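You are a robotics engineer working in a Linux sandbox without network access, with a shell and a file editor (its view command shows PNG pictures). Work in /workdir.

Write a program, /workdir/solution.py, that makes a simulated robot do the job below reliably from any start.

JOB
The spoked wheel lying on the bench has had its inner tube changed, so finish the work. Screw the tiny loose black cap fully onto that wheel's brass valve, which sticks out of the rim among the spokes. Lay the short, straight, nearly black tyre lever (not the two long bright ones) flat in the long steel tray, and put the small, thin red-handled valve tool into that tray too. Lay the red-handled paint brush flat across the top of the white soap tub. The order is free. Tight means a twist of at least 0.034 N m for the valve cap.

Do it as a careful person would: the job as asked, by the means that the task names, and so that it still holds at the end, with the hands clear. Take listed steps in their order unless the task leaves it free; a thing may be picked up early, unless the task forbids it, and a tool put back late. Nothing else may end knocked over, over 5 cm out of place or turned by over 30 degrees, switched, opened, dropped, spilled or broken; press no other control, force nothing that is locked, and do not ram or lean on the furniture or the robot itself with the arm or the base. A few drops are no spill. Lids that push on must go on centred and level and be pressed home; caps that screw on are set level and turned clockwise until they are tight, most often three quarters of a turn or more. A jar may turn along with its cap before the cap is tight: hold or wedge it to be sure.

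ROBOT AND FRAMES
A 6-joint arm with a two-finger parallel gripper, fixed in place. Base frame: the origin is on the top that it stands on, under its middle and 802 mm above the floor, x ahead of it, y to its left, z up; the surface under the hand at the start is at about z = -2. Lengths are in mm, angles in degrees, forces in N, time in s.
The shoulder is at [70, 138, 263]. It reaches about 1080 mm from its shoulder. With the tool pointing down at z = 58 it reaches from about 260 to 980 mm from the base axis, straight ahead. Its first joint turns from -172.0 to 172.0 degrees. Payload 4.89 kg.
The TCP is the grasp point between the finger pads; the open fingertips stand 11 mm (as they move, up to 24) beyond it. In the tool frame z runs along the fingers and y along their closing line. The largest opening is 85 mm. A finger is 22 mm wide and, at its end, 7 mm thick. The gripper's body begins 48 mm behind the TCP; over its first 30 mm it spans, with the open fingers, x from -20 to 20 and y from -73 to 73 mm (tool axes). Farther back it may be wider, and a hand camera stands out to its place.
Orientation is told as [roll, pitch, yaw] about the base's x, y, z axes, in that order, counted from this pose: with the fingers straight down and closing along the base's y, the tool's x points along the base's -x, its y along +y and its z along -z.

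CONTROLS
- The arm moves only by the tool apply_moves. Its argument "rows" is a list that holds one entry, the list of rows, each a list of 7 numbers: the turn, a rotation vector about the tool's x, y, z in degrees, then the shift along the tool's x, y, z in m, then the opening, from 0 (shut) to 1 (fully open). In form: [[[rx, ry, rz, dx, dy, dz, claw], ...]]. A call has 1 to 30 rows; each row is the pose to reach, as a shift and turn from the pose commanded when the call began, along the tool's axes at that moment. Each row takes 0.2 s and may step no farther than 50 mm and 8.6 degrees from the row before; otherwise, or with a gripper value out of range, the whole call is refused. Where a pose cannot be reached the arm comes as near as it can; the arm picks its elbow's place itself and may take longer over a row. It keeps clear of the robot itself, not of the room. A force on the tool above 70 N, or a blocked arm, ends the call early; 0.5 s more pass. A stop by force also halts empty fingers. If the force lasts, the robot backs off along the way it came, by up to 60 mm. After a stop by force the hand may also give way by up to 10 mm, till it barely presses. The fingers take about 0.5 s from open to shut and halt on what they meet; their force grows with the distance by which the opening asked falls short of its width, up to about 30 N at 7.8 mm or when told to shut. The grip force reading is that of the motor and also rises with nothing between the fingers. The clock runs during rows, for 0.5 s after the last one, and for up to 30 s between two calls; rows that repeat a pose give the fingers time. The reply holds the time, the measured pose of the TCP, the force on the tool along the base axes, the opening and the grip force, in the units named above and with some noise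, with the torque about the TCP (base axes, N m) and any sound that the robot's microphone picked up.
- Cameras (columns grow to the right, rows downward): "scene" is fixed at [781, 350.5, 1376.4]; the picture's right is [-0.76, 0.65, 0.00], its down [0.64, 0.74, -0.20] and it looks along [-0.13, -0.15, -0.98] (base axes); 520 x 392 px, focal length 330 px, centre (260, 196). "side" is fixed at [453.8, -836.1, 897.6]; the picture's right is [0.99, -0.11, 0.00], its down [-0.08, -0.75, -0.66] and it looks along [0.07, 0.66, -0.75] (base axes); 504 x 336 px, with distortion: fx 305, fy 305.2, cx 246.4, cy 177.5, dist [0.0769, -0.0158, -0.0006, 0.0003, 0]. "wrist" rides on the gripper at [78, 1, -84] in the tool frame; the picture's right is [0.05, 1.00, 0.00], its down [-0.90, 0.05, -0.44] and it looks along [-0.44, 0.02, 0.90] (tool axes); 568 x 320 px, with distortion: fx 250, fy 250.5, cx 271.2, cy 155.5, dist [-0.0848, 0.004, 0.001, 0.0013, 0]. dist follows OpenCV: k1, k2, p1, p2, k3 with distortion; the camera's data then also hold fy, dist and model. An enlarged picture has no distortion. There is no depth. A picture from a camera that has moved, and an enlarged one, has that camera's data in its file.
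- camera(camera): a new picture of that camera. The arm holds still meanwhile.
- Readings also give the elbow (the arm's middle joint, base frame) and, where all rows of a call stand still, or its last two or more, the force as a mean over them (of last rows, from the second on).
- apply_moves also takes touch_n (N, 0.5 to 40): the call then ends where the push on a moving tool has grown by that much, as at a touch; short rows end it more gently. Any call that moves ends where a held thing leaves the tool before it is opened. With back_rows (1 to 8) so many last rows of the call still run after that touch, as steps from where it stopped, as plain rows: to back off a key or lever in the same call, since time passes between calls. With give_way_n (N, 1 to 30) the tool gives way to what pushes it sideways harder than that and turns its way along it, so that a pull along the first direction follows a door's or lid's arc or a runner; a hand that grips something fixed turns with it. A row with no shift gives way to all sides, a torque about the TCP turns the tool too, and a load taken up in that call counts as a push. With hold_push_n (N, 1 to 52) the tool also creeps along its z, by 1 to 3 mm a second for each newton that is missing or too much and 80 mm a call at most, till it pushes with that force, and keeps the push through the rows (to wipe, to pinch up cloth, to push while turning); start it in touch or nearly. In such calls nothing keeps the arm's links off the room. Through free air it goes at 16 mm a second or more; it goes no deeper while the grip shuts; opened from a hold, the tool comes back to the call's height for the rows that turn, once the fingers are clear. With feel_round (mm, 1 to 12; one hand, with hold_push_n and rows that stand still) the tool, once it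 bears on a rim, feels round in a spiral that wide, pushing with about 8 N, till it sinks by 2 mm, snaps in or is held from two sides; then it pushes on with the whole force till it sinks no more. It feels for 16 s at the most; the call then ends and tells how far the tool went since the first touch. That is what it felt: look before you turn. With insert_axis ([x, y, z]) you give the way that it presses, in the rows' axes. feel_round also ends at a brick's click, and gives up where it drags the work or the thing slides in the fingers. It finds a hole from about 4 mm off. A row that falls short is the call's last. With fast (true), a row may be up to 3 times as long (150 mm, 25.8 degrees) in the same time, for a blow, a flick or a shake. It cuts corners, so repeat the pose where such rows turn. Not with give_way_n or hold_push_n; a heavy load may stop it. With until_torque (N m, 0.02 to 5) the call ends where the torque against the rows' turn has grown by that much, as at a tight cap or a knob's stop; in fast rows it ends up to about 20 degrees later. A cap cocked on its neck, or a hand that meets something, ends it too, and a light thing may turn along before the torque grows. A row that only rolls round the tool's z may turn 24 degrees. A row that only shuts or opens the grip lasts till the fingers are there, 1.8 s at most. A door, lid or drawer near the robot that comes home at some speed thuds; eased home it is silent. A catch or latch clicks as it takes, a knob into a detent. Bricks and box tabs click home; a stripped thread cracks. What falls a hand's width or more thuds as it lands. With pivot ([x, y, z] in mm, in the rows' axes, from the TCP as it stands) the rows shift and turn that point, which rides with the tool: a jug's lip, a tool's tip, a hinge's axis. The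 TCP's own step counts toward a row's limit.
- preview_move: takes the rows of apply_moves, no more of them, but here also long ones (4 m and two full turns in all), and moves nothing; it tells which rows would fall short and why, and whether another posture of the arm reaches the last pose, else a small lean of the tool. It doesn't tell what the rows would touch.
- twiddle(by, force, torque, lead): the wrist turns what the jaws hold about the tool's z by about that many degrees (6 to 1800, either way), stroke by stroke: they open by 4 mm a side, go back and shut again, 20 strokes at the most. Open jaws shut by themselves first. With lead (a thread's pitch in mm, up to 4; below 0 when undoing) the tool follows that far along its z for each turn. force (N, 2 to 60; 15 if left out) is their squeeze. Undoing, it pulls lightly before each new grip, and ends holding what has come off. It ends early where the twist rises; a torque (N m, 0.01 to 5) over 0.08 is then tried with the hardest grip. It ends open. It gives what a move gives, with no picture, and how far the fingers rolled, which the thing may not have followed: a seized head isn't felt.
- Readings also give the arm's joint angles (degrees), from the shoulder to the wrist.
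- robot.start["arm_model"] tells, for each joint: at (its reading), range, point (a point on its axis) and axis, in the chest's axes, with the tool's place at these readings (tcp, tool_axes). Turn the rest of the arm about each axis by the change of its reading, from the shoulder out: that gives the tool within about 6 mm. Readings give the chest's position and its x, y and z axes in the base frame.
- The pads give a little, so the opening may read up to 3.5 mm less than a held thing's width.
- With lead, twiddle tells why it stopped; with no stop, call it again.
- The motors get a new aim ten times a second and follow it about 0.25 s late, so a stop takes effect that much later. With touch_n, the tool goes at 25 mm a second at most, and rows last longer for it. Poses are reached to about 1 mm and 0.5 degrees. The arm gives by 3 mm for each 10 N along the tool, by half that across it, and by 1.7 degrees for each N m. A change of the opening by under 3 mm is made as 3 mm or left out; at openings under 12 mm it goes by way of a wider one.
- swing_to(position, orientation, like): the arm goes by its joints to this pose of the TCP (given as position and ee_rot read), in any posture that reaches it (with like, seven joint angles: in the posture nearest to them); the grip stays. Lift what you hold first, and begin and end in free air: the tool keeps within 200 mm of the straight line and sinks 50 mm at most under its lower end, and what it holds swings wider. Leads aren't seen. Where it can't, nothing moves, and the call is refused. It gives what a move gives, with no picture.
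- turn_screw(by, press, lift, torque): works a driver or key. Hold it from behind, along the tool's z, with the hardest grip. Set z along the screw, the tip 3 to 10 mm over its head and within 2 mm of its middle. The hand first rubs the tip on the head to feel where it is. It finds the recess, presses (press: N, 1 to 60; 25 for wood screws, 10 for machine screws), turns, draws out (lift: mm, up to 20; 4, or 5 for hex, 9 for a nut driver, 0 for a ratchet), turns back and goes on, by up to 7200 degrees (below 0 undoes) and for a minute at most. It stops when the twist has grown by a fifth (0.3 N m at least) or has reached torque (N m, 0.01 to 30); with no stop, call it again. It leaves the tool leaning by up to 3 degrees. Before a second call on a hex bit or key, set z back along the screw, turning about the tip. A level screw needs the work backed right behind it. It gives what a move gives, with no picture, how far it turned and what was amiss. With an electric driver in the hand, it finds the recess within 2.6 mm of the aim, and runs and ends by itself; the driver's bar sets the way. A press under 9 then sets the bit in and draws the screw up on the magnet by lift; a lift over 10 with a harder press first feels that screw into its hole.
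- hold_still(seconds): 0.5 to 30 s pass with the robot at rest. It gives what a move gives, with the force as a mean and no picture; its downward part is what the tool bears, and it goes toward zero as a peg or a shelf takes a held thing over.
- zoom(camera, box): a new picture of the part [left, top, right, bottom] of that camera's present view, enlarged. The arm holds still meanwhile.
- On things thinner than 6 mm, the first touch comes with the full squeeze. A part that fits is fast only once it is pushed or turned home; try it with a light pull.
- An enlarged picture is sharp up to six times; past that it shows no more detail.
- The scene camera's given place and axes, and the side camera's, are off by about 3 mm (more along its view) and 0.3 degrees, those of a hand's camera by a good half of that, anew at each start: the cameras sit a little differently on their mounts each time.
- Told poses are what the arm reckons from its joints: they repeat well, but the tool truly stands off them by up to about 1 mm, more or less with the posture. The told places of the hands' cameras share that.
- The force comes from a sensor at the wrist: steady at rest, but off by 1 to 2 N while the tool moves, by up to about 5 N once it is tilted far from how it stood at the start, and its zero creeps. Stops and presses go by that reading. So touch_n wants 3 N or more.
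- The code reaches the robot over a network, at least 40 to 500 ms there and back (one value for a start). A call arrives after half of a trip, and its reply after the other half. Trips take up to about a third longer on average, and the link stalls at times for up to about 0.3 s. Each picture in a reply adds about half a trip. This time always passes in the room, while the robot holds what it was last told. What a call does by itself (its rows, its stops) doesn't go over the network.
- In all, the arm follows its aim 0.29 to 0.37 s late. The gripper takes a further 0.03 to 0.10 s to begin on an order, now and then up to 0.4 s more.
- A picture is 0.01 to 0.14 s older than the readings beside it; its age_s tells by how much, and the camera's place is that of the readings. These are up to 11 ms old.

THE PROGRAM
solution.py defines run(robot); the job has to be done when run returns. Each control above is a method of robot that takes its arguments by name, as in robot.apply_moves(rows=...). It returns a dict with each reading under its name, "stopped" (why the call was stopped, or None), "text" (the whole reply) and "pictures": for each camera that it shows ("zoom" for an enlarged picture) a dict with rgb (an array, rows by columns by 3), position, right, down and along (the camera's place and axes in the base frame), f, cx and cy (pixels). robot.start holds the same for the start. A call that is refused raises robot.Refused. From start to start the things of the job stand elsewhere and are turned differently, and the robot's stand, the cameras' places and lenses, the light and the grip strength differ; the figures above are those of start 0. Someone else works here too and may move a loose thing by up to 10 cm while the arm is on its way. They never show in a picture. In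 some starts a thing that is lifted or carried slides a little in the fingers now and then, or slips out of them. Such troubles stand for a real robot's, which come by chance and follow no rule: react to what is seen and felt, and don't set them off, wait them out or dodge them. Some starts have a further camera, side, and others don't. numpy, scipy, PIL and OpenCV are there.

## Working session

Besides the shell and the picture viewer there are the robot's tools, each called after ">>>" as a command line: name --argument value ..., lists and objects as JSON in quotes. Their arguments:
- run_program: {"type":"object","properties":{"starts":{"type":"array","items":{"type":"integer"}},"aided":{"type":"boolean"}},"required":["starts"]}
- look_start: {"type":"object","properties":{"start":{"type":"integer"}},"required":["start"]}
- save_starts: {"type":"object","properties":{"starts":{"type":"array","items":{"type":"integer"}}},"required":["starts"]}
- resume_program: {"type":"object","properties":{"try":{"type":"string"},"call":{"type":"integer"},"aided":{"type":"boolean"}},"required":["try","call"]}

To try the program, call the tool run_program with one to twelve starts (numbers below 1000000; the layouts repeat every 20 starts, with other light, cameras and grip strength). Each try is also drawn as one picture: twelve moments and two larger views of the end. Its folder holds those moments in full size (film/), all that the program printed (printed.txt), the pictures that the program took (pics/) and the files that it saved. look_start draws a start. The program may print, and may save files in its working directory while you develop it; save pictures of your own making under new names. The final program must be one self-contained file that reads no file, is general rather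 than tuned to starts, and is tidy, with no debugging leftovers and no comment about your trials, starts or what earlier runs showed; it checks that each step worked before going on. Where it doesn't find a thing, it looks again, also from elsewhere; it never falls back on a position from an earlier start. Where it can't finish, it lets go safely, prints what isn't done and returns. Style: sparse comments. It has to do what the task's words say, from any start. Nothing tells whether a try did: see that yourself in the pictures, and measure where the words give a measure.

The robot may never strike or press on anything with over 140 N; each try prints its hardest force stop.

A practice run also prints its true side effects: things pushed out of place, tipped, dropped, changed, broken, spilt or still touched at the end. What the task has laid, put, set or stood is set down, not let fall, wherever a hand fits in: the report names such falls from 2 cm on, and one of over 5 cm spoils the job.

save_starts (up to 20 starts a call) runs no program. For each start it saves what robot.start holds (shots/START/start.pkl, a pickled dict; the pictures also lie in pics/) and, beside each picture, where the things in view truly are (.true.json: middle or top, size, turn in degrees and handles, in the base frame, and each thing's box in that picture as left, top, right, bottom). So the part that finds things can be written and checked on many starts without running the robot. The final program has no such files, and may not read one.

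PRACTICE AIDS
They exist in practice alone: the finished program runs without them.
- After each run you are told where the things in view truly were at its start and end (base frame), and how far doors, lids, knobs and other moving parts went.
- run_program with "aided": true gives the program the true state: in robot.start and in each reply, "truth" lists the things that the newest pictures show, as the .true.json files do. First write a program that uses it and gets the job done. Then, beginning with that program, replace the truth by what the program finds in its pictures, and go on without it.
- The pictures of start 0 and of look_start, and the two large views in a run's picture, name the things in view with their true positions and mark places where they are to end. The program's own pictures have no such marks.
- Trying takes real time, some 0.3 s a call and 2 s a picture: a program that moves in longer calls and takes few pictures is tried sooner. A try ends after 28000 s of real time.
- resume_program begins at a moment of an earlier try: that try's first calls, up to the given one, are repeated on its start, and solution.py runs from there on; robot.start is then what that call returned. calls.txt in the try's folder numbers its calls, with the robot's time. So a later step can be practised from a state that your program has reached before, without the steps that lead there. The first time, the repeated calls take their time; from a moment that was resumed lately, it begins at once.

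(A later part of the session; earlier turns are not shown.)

```bash
cd /workdir && cat mk.sh && wc -l src/* dev.py && cat src/a_head.py src/b_view.py
```

```text
#!/bin/sh
cat src/[a-z]_*.py > solution.py
[ "$1" = final ] || cat dev.py >> solution.py
python -c "import ast;ast.parse(open('solution.py').read())"
  101 src/a_head.py
   87 src/b_view.py
  198 src/c_shape.py
  245 src/d_arm.py
  267 src/e_room.py
  437 src/f_job.py
   52 dev.py
 1387 total
"""Finish a tube change: cap onto the valve, lever and valve tool into the tray, brush onto the tub.

Lengths are in mm and angles in degrees. The pose of a thing is [x, y, z of its underside, yaw, slope].
"""
import itertools
from contextlib import suppress
from dataclasses import dataclass

import cv2
import numpy as np
from scipy import ndimage, sparse
from scipy.optimize import least_squares
from scipy.spatial.transform import Rotation

UP = np.array([0.0, 0.0, 1.0])
FINGERS_DOWN = np.diag([-1.0, 1.0, -1.0])


class Trouble(Exception):
    """A step did not work out; it may be tried again."""


class OutOfReach(Trouble):
    """The arm has no safe way to a pose."""


class Slipped(Trouble):
    def __init__(self, shape):
        super().__init__(f"the {shape.name} slipped out of the fingers")
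        self.shape = shape


# ---------------------------------------------------------------- geometry

def norm(v):
    return np.linalg.norm(v, axis=-1)


def unit(v):
    return v / np.maximum(norm(v), 1e-9)[..., None]


def wrap(angle, period=360):
    return (angle + period / 2) % period - period / 2


def heading(angle):
    a = np.radians(angle)
    return np.stack([np.cos(a), np.sin(a), 0 * a], -1)


def bearing(v):
    return np.degrees(np.arctan2(v[..., 1], v[..., 0]))


def turn(vector):
    return Rotation.from_rotvec(vector, degrees=True).as_matrix()


def turn_of(matrix):
    return Rotation.from_matrix(matrix).as_rotvec(degrees=True)


def axes_of(pose):
    """Columns: along the thing, to its left, and up from it."""
    pose = np.asarray(pose, float)
    ahead, slope = heading(pose[..., 3]), np.radians(pose[..., 4])[..., None]
    return np.stack([ahead * np.cos(slope) + UP * np.sin(slope), heading(pose[..., 3] + 90),
                     UP * np.cos(slope) - ahead * np.sin(slope)], -1)


def to_base(pose, points):
    return pose[:3] + np.asarray(points, float) @ axes_of(pose).T


def to_thing(pose, points):
    return (points - pose[:3]) @ axes_of(pose)


def pose_at(point, yaw=0.0, slope=0.0):
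    return np.array([*point, yaw, slope], float)


def crossing(origins, directions):
    """The point nearest to all the rays, and the widest miss."""
    across = [np.eye(3) - np.outer(d, d) for d in unit(np.array(directions))]
    point = np.linalg.lstsq(sum(across), sum(m @ o for m, o in zip(across, origins)), rcond=None)[0]
    return point, max(norm(m @ (point - o)) for m, o in zip(across, origins))


def box_distance(points, low, high):
    out = np.maximum(np.subtract(low, points), np.subtract(points, high))
    return norm(np.maximum(out, 0)) + np.minimum(out.max(-1), 0)


def rod_distance(points, a, b, radius):
    a, way = np.asarray(a, float), np.subtract(b, a)
    along = np.clip((points - a) @ way / (way @ way), 0, 1)
    return norm(points - a - along[..., None] * way) - radius


# ---------------------------------------------------------------- pictures

class View:
    """A picture with its camera, and maps of colour cues that bear up under a colour cast."""

    def __init__(self, picture):
        self.rgb = np.asarray(picture["rgb"], np.float32)
        self.size = np.array(self.rgb.shape[1::-1])
        self.eye = np.array(picture["position"], float)
        self.axes = np.array([picture[k] for k in ("right", "down", "along")], float)
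        self.focal = np.array([picture["f"], picture.get("fy", picture["f"])], float)
        self.centre = np.array([picture["cx"], picture["cy"]], float)
        self.dist = picture.get("dist")
        self.hidden = np.zeros(self.rgb.shape[:2], np.uint8)
        self.cues = {}

    def pixels(self, points):
        local = (points - self.eye) @ self.axes.T
        depth = np.maximum(local[..., 2], 1.0)
        x, y = np.clip(local[..., 0] / depth, -9, 9), np.clip(local[..., 1] / depth, -9, 9)
        if self.dist is not None:
            k1, k2, p1, p2, k3 = self.dist
            r2 = np.minimum(x * x + y * y, 2.5)
            gain = 1 + r2 * (k1 + r2 * (k2 + r2 * k3))
            x, y = (x * gain + 2 * p1 * x * y + p2 * (r2 + 2 * x * x),
                    y * gain + 2 * p2 * x * y + p1 * (r2 + 2 * y * y))
        return np.stack([x, y], -1) * self.focal + self.centre

    def grain(self, point):
        """The size of a pixel at that point."""
        return norm(point - self.eye) / self.focal[0]

    def cue(self, name):
        if not self.cues:
            r, g, b = np.moveaxis(np.log(cv2.GaussianBlur(self.rgb, (0, 0), 0.7) + 8), -1, 0)
            light = (r + 2 * g + b) / 4
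            warmth = r - b
            wood = (warmth < 1.3) & (r - g > 0.2 * warmth) & (r - g < 0.85 * warmth) & (light > 3.7) & (self.hidden == 0)
            wood = wood & (abs(warmth - np.percentile(warmth[wood], 80)) < 0.14) if wood.sum() > 99 else light > 0
            rg, gb, light = (c - np.median(c[wood]) for c in (r - g, g - b, light))
            grey = np.clip(-rg - gb, -0.1, 0.45) / 0.25
            self.cues = {"light": light / 0.6, "dark": -light / 0.5, "white": np.minimum(r, b + 0.2) / 0.8,
                         "red": np.clip(rg - 0.5 * gb - 0.15, 0, 0.7) / 0.45,
                         "yellow": np.clip(gb, -0.2, 1.0) / 0.4,
                         "green": np.clip(-rg - 0.45, 0, 0.5) / 0.3,
                         "unred": 1 - np.clip(rg - 0.5 * gb - 0.15, 0, 0.7) / 0.45,
                         "grey": grey, "wood": 1 - np.maximum(grey, (rg + gb) / 0.7), "dull": grey - light / 0.6,
                         "black": np.clip(np.minimum(1.3 * grey, (0.6 - light) / 0.3), 0, 1.2)}
            for cue in self.cues.values():
                cue[self.hidden > 0] = np.nan
        return self.cues[name]

    def read(self, name, points):
        """A cue at points of the room; NaN where they are out of sight."""
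        at = self.pixels(np.asarray(points, float)).astype(np.float32)
        flat = at.reshape(-1, at.shape[-2] if at.ndim > 1 else 1, 2)
        return cv2.remap(self.cue(name), flat, None, cv2.INTER_LINEAR, borderValue=np.nan).reshape(at.shape[:-1])

    def hide(self, corners):
        outline = cv2.convexHull(np.round(self.pixels(corners)).astype(np.int32))
        cv2.fillConvexPoly(self.hidden, outline, 1)
        self.cues = {}


def stitch(whole, tiles, times):
    """One sharp picture out of enlarged parts of a fixed camera's view."""
    height, width = whole["rgb"].shape[:2]
    sharp = {k: whole[k] for k in ("position", "right", "down", "along")}
    sharp.update({k: whole[k] * times for k in ("f", "cx", "cy")})
    sharp["rgb"] = cv2.resize(np.asarray(whole["rgb"], np.uint8), (width * times, height * times))
    blurred = sharp["rgb"].copy()
    for tile in tiles:
        scale, rgb = sharp["f"] / tile["f"], np.asarray(tile["rgb"], np.float32)
        onto = np.array([[scale, 0, sharp["cx"] - scale * tile["cx"]], [0, scale, sharp["cy"] - scale * tile["cy"]]])
        same_part = cv2.warpAffine(blurred, onto, rgb.shape[1::-1], flags=cv2.WARP_INVERSE_MAP, borderMode=cv2.BORDER_REPLICATE)
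        gain = np.median((same_part + 1.0) / (rgb + 1.0), (0, 1))
        cv2.warpAffine(np.clip(rgb * gain, 0, 255).astype(np.uint8), onto, blurred.shape[1::-1], sharp["rgb"],
                       borderMode=cv2.BORDER_TRANSPARENT)
    return View(sharp)


def level_grid(middle, cells, cell):
    steps = np.arange(-cells, cells + 1) * cell
    x, y = np.meshgrid(steps, steps, indexing="ij")
    return np.asarray(middle, float) + np.stack([x, y, 0 * x], -1)
```

```bash
cd /workdir && cat src/c_shape.py src/d_arm.py
```

```text
# ---------------------------------------------------------------- shapes

class Outline:
    """The edge of an upright prism that shows one of the cues more strongly than what lies round it."""

    def __init__(self, cues, weight, corners, low, high, count, taper=0.0, two_sided=False):
        self.cues, self.weight, self.low, self.high, self.taper = cues.split(), weight, low, high, taper
        corners = np.array(corners, float)
        sides = np.roll(corners, -1, 0) - corners
        run = np.r_[0, np.cumsum(norm(sides))]
        at = (np.arange(count) + 0.5) * run[-1] / count
        side = np.searchsorted(run, at) - 1
        way = np.pad(unit(sides)[side], ((0, 0), (0, 1)))
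        self.points = np.pad(corners[side], ((0, 0), (0, 1))) + way * (at - run[side])[:, None]
        self.normals = np.cross(way, UP)
        aside = np.abs(((self.points[None] - self.points[:, None]) * way[:, None]).sum(-1))
        self.opposite = (aside + 20 * self.normals @ self.normals.T).argmin(1) if two_sided else np.arange(count)

    def contrast(self, view, poses, gap, unseen):
        """How well the picture bears out this outline at each of the poses."""
        axes = axes_of(poses).transpose(0, 2, 1)
        eye = np.einsum("kij,kj->ki", axes, view.eye - poses[:, :3])
        top = self.points + UP * self.high
        foot = self.points + UP * self.low - self.normals * self.taper
        wall = self.normals * (self.high - self.low) - UP * self.taper
        edge = np.where(((eye[:, None] - top) * wall).sum(-1, keepdims=True) > 0, foot, top)
        inner, outer = (poses[:, None, :3] + (edge + self.normals * d) @ axes for d in (-gap, gap))
        step = np.max([view.read(cue, inner) - view.read(cue, outer) for cue in self.cues], 0)
        step = np.nan_to_num(np.tanh(1.5 * step), nan=unseen)
        return self.weight * np.minimum(step, step[:, self.opposite] + 0.15).mean(1)

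    def maps(self, view, grid):
        """For twelve directions, how strongly the cues fall off that way at each cell."""
        plane = grid + UP * (0.3 * self.low + 0.7 * self.high)
        slopes = [np.nan_to_num(np.gradient(cv2.GaussianBlur(view.read(cue, plane), (5, 5), 0.8))) for cue in self.cues]
        return [np.tanh(-4 * np.min([x * along_x + y * along_y for along_x, along_y in slopes], 0))
                * (self.weight / len(self.points)) for x, y, _ in heading(np.arange(12) * 30.0).astype(np.float32)]


class Patch(Outline):
    """Points that have to show a cue; where they don't, the match loses."""

    def lack(self, view, points):
        return self.weight * np.nan_to_num(np.clip(2 * view.read(self.cues[0], points) - 1.2, -1, 0))

    def contrast(self, view, poses, gap, unseen):
        points = poses[:, None, :3] + (self.points + UP * self.high) @ axes_of(poses).transpose(0, 2, 1)
        return self.lack(view, points).mean(1)

    def maps(self, view, grid):
        return [self.lack(view, grid + UP * self.high) / len(self.points)] * 12


class Moat(Patch):
    """A ring round the thing; where a cable or bar that shows the cue runs through it, the match loses."""

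    def contrast(self, view, poses, gap, unseen):
        ring = np.nan_to_num(view.read(self.cues[0], poses[:, None, :3] + self.points + UP * self.high))
        excess = ring - np.percentile(ring, 30, axis=1, keepdims=True)
        return -self.weight * np.clip(np.minimum(excess, excess[:, self.opposite]).max(1) - 0.3, 0, 1)

    def maps(self, view, grid):
        return [np.zeros(grid.shape[:2], np.float32)] * 12


@dataclass(eq=False)
class Shape:
    name: str
    size: tuple
    outlines: list
    least_score: float
    period: int = 360

    def score(self, views, poses, gap=0.0, unseen=None):
        unseen = 0.8 * self.least_score if unseen is None else unseen
        poses, gap = np.atleast_2d(poses), max(gap, min(self.size[1] / 14, 1.2))
        total = sum(o.contrast(view, poses, max(gap, 2 * view.grain(poses[0, :3])), unseen)
                    for view in views for o in self.outlines)
        return total / len(views) / sum(o.weight for o in self.outlines if not isinstance(o, Patch))

    def seen_score(self, view, pose):
        """The score of the part that is in sight."""
        least, most = (self.score([view], pose, unseen=value)[0] for value in (0, 1))
        return least / max(1 - (most - least), 0.55)

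    def fit(self, views, pose, spread):
        """The best score and pose within about the spread (along, across, up, yaw, slope) of the given pose."""
        draw = np.random.default_rng(0)
        spread = np.array(spread, float) * [1, 1, 1, self.period > 0, 1]
        steps = draw.normal(size=(200, 5)) * spread
        cloud = pose + np.c_[steps[:, :3] @ axes_of(pose).T, steps[:, 3:]]
        for gap in spread[1] * 0.75 ** np.arange(6 + 2 * np.count_nonzero(spread)):
            best = cloud[np.argsort(-self.score(views, cloud, min(gap, self.size[1] / 2)))[:20]]
            steps, pose = best - pose, best.mean(0)
            cloud = pose + draw.normal(size=(100, 20)) @ steps / np.sqrt(20)
        return min(self.seen_score(view, pose) for view in views), pose

    def search(self, view, middle, radius, allowed=None, count=8):
        """Level poses at the middle's height that match the picture, with their scores, the best first."""
        cell = max(min(self.size[1] / 5, self.size[0] / 12, 6), view.grain(middle))
        extent = max(norm(o.points).max() for o in self.outlines)
        cells, pad = int(radius / cell), int(extent / cell) + 2
        grid, side = level_grid(middle, cells + pad, cell), 2 * cells + 1
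        edges = [o.maps(view, grid) for o in self.outlines]
        best, best_yaw = np.full((side, side), -np.inf, np.float32), np.zeros((side, side))
        for yaw in np.arange(0, max(self.period, 1), np.degrees(2.2 * cell / extent)):
            total, axes = np.zeros_like(best), turn(UP * yaw).T
            for o, maps in zip(self.outlines, edges):
                offsets = np.round(o.points @ axes / cell).astype(int) + pad
                for (i, j, _), k in zip(offsets, np.round((bearing(o.normals) + yaw) / 30).astype(int) % 12):
                    total += maps[k][i:i + side, j:j + side]
            best_yaw[total > best] = yaw
            np.maximum(best, total, out=best)
        if allowed:
            best *= allowed(grid[pad:-pad, pad:-pad])
        peaks = np.argwhere((best == ndimage.maximum_filter(best, max(7, pad))) & (best > 0))
        peaks = sorted(map(tuple, peaks), key=lambda at: -best[at])[:count]
        spread = [cell + self.size[0] / 25, cell, 0, np.degrees(1.5 * cell / extent), 0]
        found = [self.fit([view], pose_at(grid[i + pad, j + pad], best_yaw[i, j]), spread) for i, j in peaks]
        return sorted(found, key=lambda match: -match[0])

    def corners(self, pose, margin=0.0):
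        length, width, height = self.size
        return to_base(pose, list(itertools.product((-length / 2 - margin, length / 2 + margin),
                                                    (-width / 2 - margin, width / 2 + margin),
                                                    (-margin, height + margin))))

    def balls(self, margin=0.0):
        """Rows of x, y, z and radius that fill the thing, with a margin to its sides."""
        length, width, height = self.size
        radius = min(width, height) / 2
        ahead, aside = length / 2 - radius + margin, width / 2 - radius + margin
        return np.array([(u, v, radius, radius) for u in np.linspace(-ahead, ahead, 7) for v in (-aside, aside)])

    def distance(self, pose, points):
        length, width, height = self.size
        return box_distance(to_thing(pose, points), (-length / 2, -width / 2, 0), (length / 2, width / 2, height))


def circle(radius, x=0.0, y=0.0):
    return heading(np.arange(0, 360, 7.5))[:, :2] * radius + (x, y)


def mirrored(*half_widths, y=0.0):
    return [(u, y - w) for u, w in half_widths] + [(u, y + w) for u, w in half_widths[::-1]]


def rounded(x, y, corner):
    return mirrored((-x, y - corner), (0.3 * corner - x, y - 0.3 * corner), (corner - x, y),
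                    (x - corner, y), (x - 0.3 * corner, y - 0.3 * corner), (x, y - corner))


WHEEL = Shape("wheel", (566, 566, 105), [
    Outline("dark grey", 1.5, circle(283), 70, 70, 48),
    Outline("light", 2, circle(216), 102, 102, 48),
    Outline("light", 1, circle(78), 121, 121, 24)], 0.3, period=0)
VALVE = Shape("valve", (8, 8, 0), [
    Outline("light yellow", 1.2, circle(4), 0, 0, 24),
    Outline("dark", 0.6, circle(2.2), 0, 0, 18),
    Outline("light grey", 1.2, circle(1.1), -0.7, -0.7, 12, two_sided=True),
    Patch("yellow", 1, circle(3.2), 0, 0, 12)], 0.58, period=0)
CAP = Shape("valve cap", (12.5, 12.5, 15), [
    Outline("dull", 1.2, circle(5.8), 0, 12, 24, taper=-0.3, two_sided=True),
    Outline("grey", 0.8, circle(4.8), 15, 15, 16, two_sided=True),
    Patch("wood", 0.8, circle(17), 0, 4, 20),
    Moat("dull", 1.5, circle(14), 0, 7, 24, two_sided=True),
    Patch("grey", 0.6, circle(2), 0, 15, 6)], 0.55, period=0)
CAP_ON_VALVE = Shape("valve cap", (12.5, 12.5, 15), [
    Outline("dark grey", 1.2, circle(6.2), 0, 12, 24)], 0.45, period=0)
LEVER = Shape("tyre lever", (250, 16, 9), [
    Outline("dark grey", 1, mirrored((-125, 4), (-110, 9), (-60, 6), (60, 6), (110, 8), (125, 3)), 2, 7, 96,
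            two_sided=True),
    Patch("black", 1.5, mirrored((-120, 1), (120, 1)), 0, 7, 48)], 0.45, period=180)
TOOL = Shape("valve tool", (92, 14, 12), [
    Outline("red", 1, mirrored((-46, 6.5), (10, 6.5)), 4, 8, 40, two_sided=True),
    Outline("light grey", 0.25, mirrored((10, 1.6), (46, 1.4)), 6, 6, 16),
    Patch("unred", 2, mirrored((-58, 12), (22, 12)), 0, 6, 32)], 0.3)
BRUSH = Shape("brush", (222, 51, 17), [
    Outline("red", 1, mirrored((-114, 4), (-108, 11), (-94, 14.5), (-74, 15), (-34, 10), (-20, 12), (-2, 20), (15, 24)),
            4, 11, 56),
    Outline("dark", 0.3, mirrored((55, 25.5), (108, 25.5)), 3, 14, 24)], 0.55)
TUB = Shape("soap tub", (102, 102, 35), [
    Outline("white", 1, rounded(51, 51, 11), 0, 35, 56, taper=6),
    Patch("light", 1, rounded(30, 30, 5), 0, 28, 16)], 0.45, period=90)
TRAY = Shape("tray", (432, 136, 50), [
    Outline("grey light", 1, rounded(216, 68, 14), 0, 49, 80, taper=7.5),
    Outline("dark", 0.8, rounded(208.5, 59.6, 10), 48, 48, 80),
    Outline("red", 0.3, circle(16.5, 160, -30), 4, 21, 12),
    Outline("yellow", 0.2, circle(11, 89.5, 27.5), 4, 15, 10),
    Outline("yellow", 0.2, mirrored((2, 9.5), (35, 9.5), y=-37), 8, 18, 10),
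    Outline("dark wood", 0.1, circle(23, 20, 24.5), 4, 9, 12),
    Patch("grey", 0.6, rounded(205, 57, 10), 0, 48, 40)], 0.35)
WRENCH = Shape("impact wrench", (136, 64, 233), [
    Outline("green", 1, mirrored((-69, 22), (-60, 31), (20, 31), (30, 24)), 195, 210, 32),
    Outline("grey dark", 0.4, mirrored((34, 26), (66, 16)), 200, 204, 12),
    Outline("dark", 0.4, mirrored((78, 11), (133, 11)), 200, 204, 16)], 0.4)


# ---------------------------------------------------------------- the robot

SHOULDER = np.array([60.0, 0.0, 263.0])
MAST = np.array([-75.0, -185.0, 0.0])
UPPER_ARM, FOREARM, WRIST_OFFSET, WRIST_LINK, HAND_LENGTH = 425.0, 392.0, 134.0, 100.0, 242.0
WIDEST = 85.0


def tip_length(opening):
    """How far the fingertips stand beyond the TCP."""
    return np.sqrt(57 ** 2 - (opening / 2 - 6.5) ** 2) - 33


def finger_balls(opening):
    half, tip = opening / 2, tip_length(opening)
    return np.array([(x * a, y * b, z, radius) for x, y, z, radius in (
        (7.5, half + 3.5, tip - 3.5, 3.5), (4, half + 7, tip - 12, 7), (4, half + 7, tip - 27, 7),
        (4, half + 18, tip - 54, 14)) for a in (-1, 1) for b in (-1, 1)])


def hand_balls(opening):
    links = [(0, side * y, z, radius) for side in (-1, 1)
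             for y, z, radius in ((36 + opening / 4, -55, 18), (52 + opening / 20, -75, 20), (20, -72, 26))]
    camera_and_body = [(76, -18, -104, 32), (76, 18, -104, 32), (-38, 0, -100, 30), (0, 0, -115, 48), (0, 0, -160, 48),
                       (0, 0, -210, 52), (0, 0, -265, 56)]
    return np.vstack([finger_balls(opening), links, camera_and_body])


@dataclass
class Hand:
    """A pose of the tool, or an array of them."""
    tcp: np.ndarray
    axes: np.ndarray

    def __getitem__(self, index):
        return Hand(self.tcp[index], self.axes[index])

    def shifted(self, by):
        return Hand(self.tcp + by, self.axes)

    def back(self, length):
        return self.shifted(-length * self.axes[..., 2])

    def on(self, pose):
        """From the frame of a thing at that pose into the base frame."""
        axes = axes_of(pose)
        return Hand(pose[..., :3] + (axes @ self.tcp[..., None])[..., 0], axes @ self.axes)

    def carry(self, points):
        return self.tcp[..., None, :] + points @ np.swapaxes(self.axes, -1, -2)

    def local(self, points):
        return (points - self.tcp[..., None, :]) @ self.axes

    def between(self, other, share):
        return Hand(self.tcp + share * (other.tcp - self.tcp), self.axes @ turn(share * turn_of(self.axes.T @ other.axes)))


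class Posture:
    """How the arm stands, elbow up, when the tool's z points that way from the TCP."""

    def __init__(self, tcp, along):
        self.tcp, self.along = tcp, along
        wrist = tcp - HAND_LENGTH * along - SHOULDER
        radius = norm(wrist[..., :2])
        self.side = heading(bearing(wrist) + 90 - np.degrees(np.arcsin(WRIST_OFFSET / np.maximum(radius, WRIST_OFFSET))))
        self.ahead = unit(np.cross(along, self.side))
        self.span = wrist - WRIST_LINK * self.ahead - WRIST_OFFSET * self.side
        from_mast = [norm((self.elbow() + self.side * y - MAST)[..., :2]) - 108 for y in (0, 70, 140)]
        self.slack = np.min([UPPER_ARM + FOREARM - 6 - norm(self.span), norm(self.span) - 162, radius - 190, *from_mast], 0)

    def roll(self, axes):
        """The angle of the last joint."""
        return np.degrees(np.arctan2((np.cross(axes[..., 0], self.ahead) * self.along).sum(-1),
                                     -(axes[..., 0] * self.ahead).sum(-1)))

    def hand(self, roll):
        angle = np.radians(roll)[..., None]
        x = -(self.ahead * np.cos(angle) + np.cross(self.along, self.ahead) * np.sin(angle))
        return Hand(self.tcp, np.stack([x, np.cross(self.along, x), self.along], -1))

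    def elbow(self):
        length = norm(self.span)[..., None]
        part = (UPPER_ARM ** 2 - FOREARM ** 2 + length ** 2) / (2 * length)
        rise = np.sqrt(np.maximum(UPPER_ARM ** 2 - part ** 2, 0))
        return SHOULDER + (self.span * part + np.cross(self.span, self.side) * rise) / length

    def forearm(self):
        """Points along the forearm and the wrist."""
        elbow, end = self.elbow(), SHOULDER + self.span
        return np.stack([elbow + share * (end - elbow) for share in np.linspace(0, 1, 6)]
                        + [end + self.side * y for y in (75, 150)], -2)


def posture_of(hand):
    return Posture(hand.tcp, hand.axes[..., 2])


def roll_of(hand):
    return posture_of(hand).roll(hand.axes)


def strain(hand):
    """A cost that grows toward the ends of the arm's reach and is endless beyond them."""
    posture = posture_of(hand)
    roll = np.abs(posture.roll(hand.axes))
    return np.where((posture.slack > 0) & (roll < 168),
                    (np.maximum(35 - posture.slack, 0) / 15) ** 2 + roll / 150 + np.maximum(roll - 150, 0) / 8, np.inf)


class Arm:
    """Moves, grips and pictures."""

    def __init__(self, robot):
        self.robot = robot
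        self.note(robot.start)
        self.aim = self.hand
        self.asked = min(self.opening, WIDEST)
        self.lens = View(robot.start["pictures"]["wrist"])
        self.lens.eye, self.lens.axes = self.hand.local(self.lens.eye)[0], self.lens.axes @ self.hand.axes
        self.lens_error = np.zeros(6)
        self.held, self.grip, self.held_width = None, None, 0.0

    def note(self, reply):
        axes = Rotation.from_euler("xyz", reply["ee_rot"], degrees=True).as_matrix() @ FINGERS_DOWN
        self.hand = Hand(np.array(reply["position"], float), axes)
        self.opening = reply["opening"]
        return reply

    def call(self, control, **arguments):
        try:
            return getattr(self.robot, control)(**arguments)
        except self.robot.Refused as refusal:
            raise Trouble(f"{control} was refused: {refusal}") from refusal

    def rows(self, hands, **options):
        """Run through the poses, a row each; tells whether the call ran to its end."""
        rows = [[*turn_of(self.aim.axes.T @ h.axes), *self.aim.local(h.tcp)[0] / 1000, self.asked / WIDEST] for h in hands]
        stopped = self.note(self.call("apply_moves", rows=[np.array(rows).tolist()], **options))["stopped"]
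        if self.held and ("left the tool" in str(stopped) or self.opening < min(self.held_width - 5, 6)):
            shape, self.held, self.aim = self.held, None, self.hand
            raise Slipped(shape)
        return not stopped

    def is_at(self, hand):
        return norm(self.hand.tcp - hand.tcp) < 3 and norm(turn_of(self.hand.axes.T @ hand.axes)) < 2

    def send(self, hands, **options):
        """Run through any number of poses; tells whether the last was reached."""
        for first in range(0, len(hands), 30):
            part = hands[first:first + 30]
            free = self.rows(part, **options)
            if free and not self.is_at(part[-1]):
                self.rows([self.aim] * 2)
            there = free and self.is_at(part[-1])
            self.aim = part[-1].between(self.hand, 0.3 if there else 1.0)
            if not there:
                return False
        return True

    def follow(self, path, step, **options):
        """Go along a list of poses in even steps of at most that length."""
        path = [self.aim, *path]
        run = np.cumsum([0] + [max(norm(b.tcp - a.tcp) / step, norm(turn_of(a.axes.T @ b.axes)) / 7.5, 1e-6)
                               for a, b in zip(path, path[1:])])
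        marks = np.interp(np.linspace(0, run[-1], int(run[-1]) + 2)[1:], run, np.arange(len(path)) - 1e-9)
        return self.send([path[int(m)].between(path[int(m) + 1], m % 1) for m in marks], **options)

    def move(self, *path, step=15):
        if not self.follow(path, step):
            raise Trouble("the arm was held up")

    def touches(self, goal, step):
        """Creep toward the goal; tells whether something was met on the way."""
        return not self.follow([goal], step, touch_n=3.5)

    def is_blocked(self, goal, step):
        """Creep toward the goal for as long as what is met yields to a light push."""
        for _ in range(12):
            before = self.hand.tcp
            if not self.touches(goal, step):
                return False
            if (self.hand.tcp - before) @ unit(goal.tcp - before) < 1.2:
                break
            step = min(step, 2)
        return True

    def set_opening(self, opening):
        if opening != self.asked:
            self.asked = float(np.clip(opening, 0, WIDEST))
            self.send([self.aim] * 3)

    def let_go(self, play):
        self.held = None
        self.set_opening(self.opening + play)

    def balls(self):
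        balls = hand_balls(max(self.opening, self.asked))
        if self.held:
            load = self.held.balls()
            balls = np.vstack([balls, np.c_[self.grip.local(load[:, :3]), load[:, 3]]])
        return balls

    def hide_hand(self, view, hand):
        """Blank the fingers, and what they hold, in a picture of the wrist camera."""
        half, tip = self.opening / 2, tip_length(self.opening)
        view.hidden[:] = 0
        view.hide(hand.carry(np.array(list(itertools.product((-22, 22), (-75, 75), (-60, -46))))))
        for side, (x, outer, z) in itertools.product((-1, 1), ((14, 17, tip + 3), (17, 36, tip - 38))):
            box = itertools.product((-x, x), (side * (half - 2), side * (half + outer)), (-50, z))
            view.hide(hand.carry(np.array(list(box))))
        if self.held:
            for ball in self.held.balls():
                cube = ball[:3] + np.array(list(itertools.product((-1, 1), repeat=3))) * (
                    ball[3] + [self.held.size[0] / 14 + 2, self.held.size[1] / 5, 2])
                view.hide(hand.carry(self.grip.local(cube)))

    def look(self, point=None, width=0):
        """A picture from the wrist; with a point, one enlarged to that width around it."""
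        if point is None:
            picture = self.call("camera", camera="wrist")["pictures"]["wrist"]
        else:
            local, size = self.hand.local(point)[0], self.lens.size
            half = size * np.clip(width / self.lens.grain(local) / size[0], 1 / 6, 0.9) / 2
            middle = np.clip(self.lens.pixels(local), half, size - half)
            picture = self.call("zoom", camera="wrist", box=[int(v) for v in (*(middle - half), *(middle + half))])
            picture = picture["pictures"]["zoom"]
        return self.corrected(View(picture))

    def corrected(self, view):
        view.eye = view.eye + self.hand.axes @ self.lens_error[:3]
        view.axes = view.axes @ turn(self.hand.axes @ self.lens_error[3:]).T
        self.hide_hand(view, self.hand)
        return view

    def overview(self, camera, times):
        """A camera's whole view, that many times as sharp."""
        whole = self.call("camera", camera=camera)["pictures"][camera]
        height, width = whole["rgb"].shape[:2]
        wide, high = width // times + 3, height // times + 2
        boxes = [[int(left), int(top), int(left) + wide, int(top) + high]
                 for top in np.linspace(0, height - high, times) for left in np.linspace(0, width - wide, times)]
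        return stitch(whole, [self.call("zoom", camera=camera, box=box)["pictures"]["zoom"] for box in boxes], times)
```

```bash
cd /workdir && cat src/e_room.py
```

```text
# ---------------------------------------------------------------- obstacles and plans

# The parts in the tray, in its own frame: flat ones as boxes, tall ones as rods.
TRAY_BOXES = [((-186, -49, 0), (-33, 42, 10)), ((-2, 3, 0), (42, 47, 9)), ((77, 15, 0), (103, 41, 15)),
              ((135, 3, 0), (175, 42, 16))]
TRAY_RODS = [((-156, -5, 22), (-126, -25, 22), 14), ((-122, -50, 17), (-10, -9, 17), 6), ((-185, -40, 12), (-125, -54, 12), 13),
             ((10, -37, 15), (45, -33, 15), 11), ((50, -32, 10), (112, -23, 10), 3), ((66, -40, 0), (66, -40, 26), 21),
             ((80, -43, 30), (165, -52, 30), 9), ((160, -30, 0), (160, -30, 14), 17)]
WRENCH_RODS = [((-45, 0, 202), (45, 0, 202), 42), ((50, 0, 202), (125, 0, 202), 28), ((-15, 0, 40), (-15, 0, 200), 32),
               ((-45, 0, 30), (25, 0, 30), 50)]


def tray_distance(local):
    rim = box_distance(local, (-216, -68, 0), (216, 68, 50))
    hollow = box_distance(local, (-203, -57, 4), (203, 57, 300))
    return np.min([np.maximum(rim, -hollow)] + [box_distance(local, *box) for box in TRAY_BOXES]
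                  + [rod_distance(local, *rod) for rod in TRAY_RODS], 0)


def wheel_distance(local):
    section = np.stack([norm(local[..., :2]), local[..., 2]], -1)
    return np.min([norm(section - (248, 70)) - 35, norm(section - (212, 92)) - 11,
                   box_distance(section, (-99, 0), (215, 85)), box_distance(section, (-99, 0), (81, 121)),
                   box_distance(section, (-99, 0), (48, 134))], 0)


class Room:
    """What is known to lie where."""

    def __init__(self):
        self.bench = -5.0
        self.poses = {}
        self.clutter = None

    def distance(self, points, skip=None):
        nearest = np.minimum(box_distance(points, (-120, -235, -20), (165, 130, 100)),
                             rod_distance(points, SHOULDER * (1, 1, 0), SHOULDER, 85))
        for shape, pose in self.poses.items():
            near = norm((points - pose[:3])[..., :2]) < shape.size[0] / 2 + 180
            if shape is skip or not near.any():
                continue
            local = to_thing(pose, points[near])
            if shape is WRENCH:
                distance = np.min([rod_distance(local, *rod) for rod in WRENCH_RODS], 0)
            elif shape in (TRAY, WHEEL):
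                distance = tray_distance(local) if shape is TRAY else wheel_distance(local)
            else:
                distance = shape.distance(pose, points[near])
            nearest[near] = np.minimum(nearest[near], distance)
        return nearest

    def map_clutter(self, views, shape):
        """Mark what is not bare bench around a thing; it counts as 40 mm high."""
        pose = self.poses[shape]
        grid = level_grid((*pose[:2], self.bench + 15), 70, 2.5)
        for view in views:
            view.hide(shape.corners(pose, 3))
        wood = np.array([view.read("wood", grid) for view in views])
        taken = ndimage.binary_opening((wood < 0.3).any(0) & ~(wood >= 0.3).any(0), iterations=2)
        taken &= norm((grid - self.poses[WHEEL][:3])[..., :2]) > 300
        field = 2.5 * (ndimage.distance_transform_edt(~taken) - ndimage.distance_transform_edt(taken))
        self.clutter = (grid[0, 0], field) if taken.any() else None

    def clutter_gap(self, hand, balls):
        if self.clutter is None:
            return np.full(hand.tcp.shape[:-1], 99.0)
        corner, field = self.clutter
        points = hand.carry(balls[:, :3])
        aside = ndimage.map_coordinates(field, np.moveaxis((points - corner)[..., :2] / 2.5, -1, 0), order=1, cval=99)
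        section = np.stack([aside, points[..., 2] - self.bench], -1)
        return (box_distance(section, (-999, -99), (0, 40)) - balls[:, 3]).min(-1)

    def clearance(self, hand, balls, skip=None):
        """The least gap from the hand and the forearm to known things."""
        return np.minimum((self.distance(hand.carry(balls[:, :3]), skip) - balls[:, 3]).min(-1),
                          self.distance(posture_of(hand).forearm(), skip).min(-1) - 60)

    def headroom(self, hand, balls, skip=None):
        """The hand's height over the bench near known things, and elsewhere over whatever may stand there."""
        points = hand.carry(balls[:, :3])
        unknown = np.ones(points.shape[:-1], bool)
        for shape in self.poses.keys() - {skip, WRENCH}:
            unknown &= norm((points - self.poses[shape][:3])[..., :2]) > shape.size[0] / 2 + 110
        return (points[..., 2] - balls[:, 3] - 115 * unknown).min(-1) - self.bench

    def route(self, start, goal, balls):
        """Poses that lead from start to goal, as low and as directly as is safe."""
        ends = [[bearing(h.tcp - SHOULDER), norm((h.tcp - SHOULDER)[:2]), h.tcp[2], roll_of(h), *h.axes[:, 2]]
                for h in (start, goal)]
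        blend = np.linspace(*ends, 25)[:, None, None, None]
        direct = SHOULDER * (1, 1, 0) + heading(blend[..., 0]) * blend[..., 1:2] + UP * blend[..., 2:3]
        tightest = min(8, *(self.clearance(h, balls) - 2 for h in (start, goal)))
        least_slack = min(2, *(posture_of(h).slack - 2 for h in (start, goal)))
        for wide in (0, 3):
            aside = np.arange(-wide, wide + 1) * 35.0
            tcp = direct + np.stack(np.meshgrid(aside, aside, np.arange(-4, 13) * 20.0, indexing="ij"), -1)
            posture = Posture(tcp, np.broadcast_to(unit(blend[..., 4:]), tcp.shape))
            hands = posture.hand(blend[..., 3])
            gap = self.clearance(hands, balls)
            risk = (np.maximum(30 - gap, 0) ** 2 + np.maximum(95 - self.headroom(hands, balls), 0) ** 2 / 4
                    + np.maximum(10 - posture.slack, 0) ** 2)
            toll = np.where((gap > tightest) & (posture.slack > least_slack), risk + np.abs(tcp[..., 2]) / 12, np.inf)
            cells = cheapest_way(toll, (0, wide, wide, 4), (24, wide, wide, 4))
            if cells and (wide or max(risk[cell] for cell in cells) < 150 + max(risk[cells[0]], risk[cells[-1]])):
                return [hands[cell] for cell in cells[1:]]
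        raise OutOfReach("there is no clear way for the arm")


def cheapest_way(toll, start, goal):
    """The chain of neighbouring cells from start to goal with the least toll, or None."""
    steps = np.array(list(itertools.product((1, 0), *[(-1, 0, 1) if n > 1 else (0,) for n in toll.shape[1:]])))
    cells = np.argwhere(np.isfinite(toll))
    number = np.full(np.add(toll.shape, 1), -1)
    number[tuple(cells.T)] = np.arange(len(cells))
    onward = number[tuple((cells[:, None] + steps).T)].T
    source, step = np.nonzero(onward >= 0)
    graph = sparse.csr_matrix((toll[tuple(cells[source].T)] + 10 * norm(steps)[step], (source, onward[source, step])))
    total, before = sparse.csgraph.dijkstra(graph, indices=number[start], return_predecessors=True)
    if np.isinf(total[number[goal]]):
        return None
    chain = [number[goal]]
    while chain[-1] != number[start]:
        chain.append(before[chain[-1]])
    return [tuple(cell) for cell in cells[chain[::-1]]]


def cheapest(cost, further_cost):
    """The index with the least total of a ready cost and a dearer one, which is worked out only as needed."""
    order = np.argsort(cost)[:np.isfinite(cost).sum()]
    best, least = None, np.inf
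    for first in range(0, min(len(order), 6000), 200):
        batch = order[first:first + 200]
        if cost[batch[0]] >= least:
            break
        total = cost[batch] + further_cost(batch)
        if total.min() < least:
            best, least = batch[total.argmin()], total.min()
    return best


def squeeze(gap, wanted, least):
    """A cost for having less room than wanted."""
    return np.where(gap > least, 3 * (np.maximum(wanted - gap, 0) / wanted) ** 2, np.inf)


# Where a thing may be gripped: place along it, its width there, and a cost.
HOLDS = {CAP: [(0, 12.5, 0)],
         LEVER: [(0, 13, 0), (-22, 13, 0.3), (22, 13, 0.3), (-40, 13, 2), (40, 13, 2)],
         TOOL: [(-12, 13, 0), (-2, 13, 0.8), (-24, 13, 0.5), (-36, 13, 2), (34, 3, 3)],
         BRUSH: [(28, 50, 0), (-34, 23, 1.5)]}
PLAY_TO_TAKE, PLAY_TO_LET_GO = 12.0, 7.0


def grips_on(shape, place, width, tips):
    """Poses of the tool in the thing's frame, with the fingertips just above its underside, and their costs."""
    spins, pitches = (range(0, 360, 15), range(-15, 16, 5)) if shape is CAP else ((0, 180), np.arange(-45, 46, 7.5))
    angles = np.array(list(itertools.product(pitches, tips, spins)), float)
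    axes = Rotation.from_euler("yxz", angles, degrees=True).as_matrix() @ FINGERS_DOWN
    lowest = 11 * np.abs(axes[:, 2, 0]) + ((width + PLAY_TO_TAKE) / 2 + 7) * np.abs(axes[:, 2, 1])
    if shape is CAP:
        return Hand(UP * 7.5 - axes[:, :, 2] * (tip_length(width) - 3.3), axes), (angles[:, 0] / 7) ** 2
    tcp = np.c_[place + 11 * axes[:, 0, 2], 0 * lowest, 1 + lowest] - axes[:, :, 2] * tip_length(width)
    return Hand(tcp, axes), (angles[:, 0] / 25) ** 2 + (angles[:, 1] / 8) ** 2


def spots_for(room, shape):
    """Poses in which a thing may end, and their costs."""
    if shape is BRUSH:
        target, balls = room.poses[TUB], shape.balls(12)
        local = np.array([(*(UP * 35 - 6 * heading(yaw)), yaw) for yaw in range(0, 360, 15)])
        cost = np.abs(wrap(local[:, 3], 90)) / 25
    elif shape is LEVER:
        target, balls = room.poses[TRAY], shape.balls(3)
        local = np.array([(u, v, 10 if u < -55 else 16, yaw)
                          for u in range(-62, 63, 31) for v in (20, 24, 28) for yaw in (0, 180)], float)
        cost = local[:, 2] / 4 + np.abs(local[:, 1] - 24) / 8
    else:
        target, balls = room.poses[TRAY], shape.balls()
        balls[balls[:, 0] > 12, 3] = 2
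        gaps = [(u, v, 10) for u in (-82, -74, -66) for v in (-8, -5, -2)] + [(u, v, 4) for u in (108, 116) for v in (-8, -4)]
        local = np.array([(*(gap + 16 * heading(yaw + end)), yaw + end)
                          for gap in gaps + [(22, 0, 14)] for yaw in (-10, 0, 10, 20) for end in (0, 180)])
        cost = np.abs(wrap(local[:, 3], 180)) / 25
    spots = np.c_[to_base(target, local[:, :3]), target[3] + local[:, 3], 0 * cost]
    gap = np.min([room.distance(Hand(spots[:, :3] + UP * z, axes_of(spots)).carry(balls[:, :3]), shape) - balls[:, 3]
                  for z in (3, 13)], (0, 2))
    return spots, cost + np.maximum(3 - gap, 0) / 2


def plan_laying(room, shape, grips, grip_cost, width, shunned=()):
    """The best pair of a grip and a spot: its cost, the grip's index and the spot."""
    spots, spot_cost = spots_for(room, shape)
    for spot in shunned:
        spot_cost = spot_cost + 6 * np.exp(-norm(to_thing(spot, spots[:, :3]) / (40, 6, 99)) ** 2)
    which, where = (index.ravel() for index in np.indices((len(grip_cost), len(spots))))
    hands, balls = grips[which].on(spots[where]), hand_balls(width + PLAY_TO_LET_GO)
    cost = grip_cost[which] + spot_cost[where] + np.maximum(strain(hands), strain(hands.shifted(UP * 100)))

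    def crowding(batch):
        tips = np.min([room.clearance(hands[batch].shifted(UP * z), balls[:8], shape) for z in (3, 13)], 0)
        rest = np.min([room.clearance(hands[batch].shifted(UP * z), balls[8:], shape) for z in (3, 40, 90)], 0)
        return np.maximum(3 - tips, 0) / 2 + squeeze(rest, 10, -4)

    best = cheapest(cost, crowding)
    return (np.inf, None, None) if best is None else (cost[best] + crowding(best), which[best], spots[where[best]])


def plan_grip(room, shape, failed, firm):
    """A grip and the width to expect, or None. A firm grip also suits the place where the thing is to go."""
    plans = []
    for place, width, hold_cost in HOLDS[shape]:
        grips, cost = grips_on(shape, place, width, [0] if firm else (0, -7, 7, -13, 13))
        hands, balls = grips.on(room.poses[shape]), hand_balls(width + PLAY_TO_TAKE)
        gap = np.min([room.clearance(hands.back(d), balls, shape) for d in (0, 15, 30, 60, 100)], 0)
        cost = (cost + hold_cost + np.maximum(strain(hands), strain(hands.back(110))) + squeeze(gap, 8, 1 if firm else -8)
                + np.minimum(squeeze(room.clutter_gap(hands, balls), 8, -99), 12))
        for grip in failed:
            cost += 2.5 * np.exp(-(norm(grips.tcp - grip.tcp) / 20) ** 2 - 10 * (1 - np.abs(grips.axes[:, :, 1] @ grip.axes[:, 1])))
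        if firm and shape is not CAP:
            total, which, _ = plan_laying(room, shape, grips, cost, width)
        else:
            total, which = cost.min(), cost.argmin()
        if np.isfinite(total) and (width > 6 or not firm):
            plans.append((total, grips[which], width))
    return min(plans, key=lambda plan: plan[0])[1:] if plans else None


def plan_view(room, arm, shape, pose, earlier=(), near=None):
    """A pose of the tool from which the wrist camera sees a thing well, and from another side than earlier."""
    middle = pose[:3] + UP * shape.size[2] / 2
    rolls, leans, downs, asides, fars = np.array(list(itertools.product(
        range(-150, 151, 25), (0, 15, 30, 45), (2, 14, 26), (-32, -16, 0, 16, 32), (1, 1.3, 1.7))), float).T
    along = heading(bearing(middle - SHOULDER)) * np.sin(np.radians(leans))[:, None] - UP * np.cos(np.radians(leans))[:, None]
    sight = unit(np.c_[-np.tan(np.radians(downs)), np.tan(np.radians(asides)), np.ones_like(downs)])
    target = arm.lens.eye + sight * fars[:, None] * np.clip(170 + 0.3 * shape.size[0], 200, 330)
    hands = Hand(np.broadcast_to(middle, along.shape), None)
    for _ in range(3):
        axes = Posture(hands.tcp, along).hand(rolls).axes
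        hands = Hand(middle - (axes @ target[..., None])[..., 0], axes)
    eyes = hands.carry(arm.lens.eye[None])[:, 0]
    toward = unit(eyes - middle)

    arm.hide_hand(arm.lens, Hand(np.zeros(3), np.eye(3)))
    marks = to_base(pose, np.array([(u, v, 0.7) for u in np.linspace(-0.5, 0.5, 5) for v in (-0.5, 0, 0.5)])
                    * np.add(shape.size, (40, 40, 0)))
    at = np.moveaxis(arm.lens.pixels(hands.local(marks))[..., ::-1], -1, 0)
    unseen = ndimage.map_coordinates(arm.lens.hidden, at, order=0, cval=1).mean(-1)
    cost = (10 * unseen + 3 * fars + leans / 40 + 6 * (1 - toward[:, 2]) + strain(hands) / 2
            + np.abs(rolls - roll_of(near or arm.aim)) / 120)
    if near:
        cost += norm(hands.tcp - near.tcp) / 50
    for view in earlier:
        apart = (toward - unit(view.eye - middle)) @ axes_of(pose) * (0.6 if shape.period else 1, 1, 1)
        cost += 8 * np.maximum(0.5 - norm(apart), 0)

    def hindrance(batch):
        balls = arm.balls()
        rays = middle + toward[batch, None] * np.arange(40, 220, 15.0)[:, None]
        free = (room.clearance(hands[batch], balls) > 25) & (room.headroom(hands[batch], balls, shape) > 70)
        return np.where(free, np.maximum(15 - room.distance(rays, shape).min(-1), 0) / 5, np.inf)

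    best = cheapest(cost, hindrance)
    if best is None:
        raise OutOfReach(f"the {shape.name} is out of the wrist camera's range")
    return hands[best]
```

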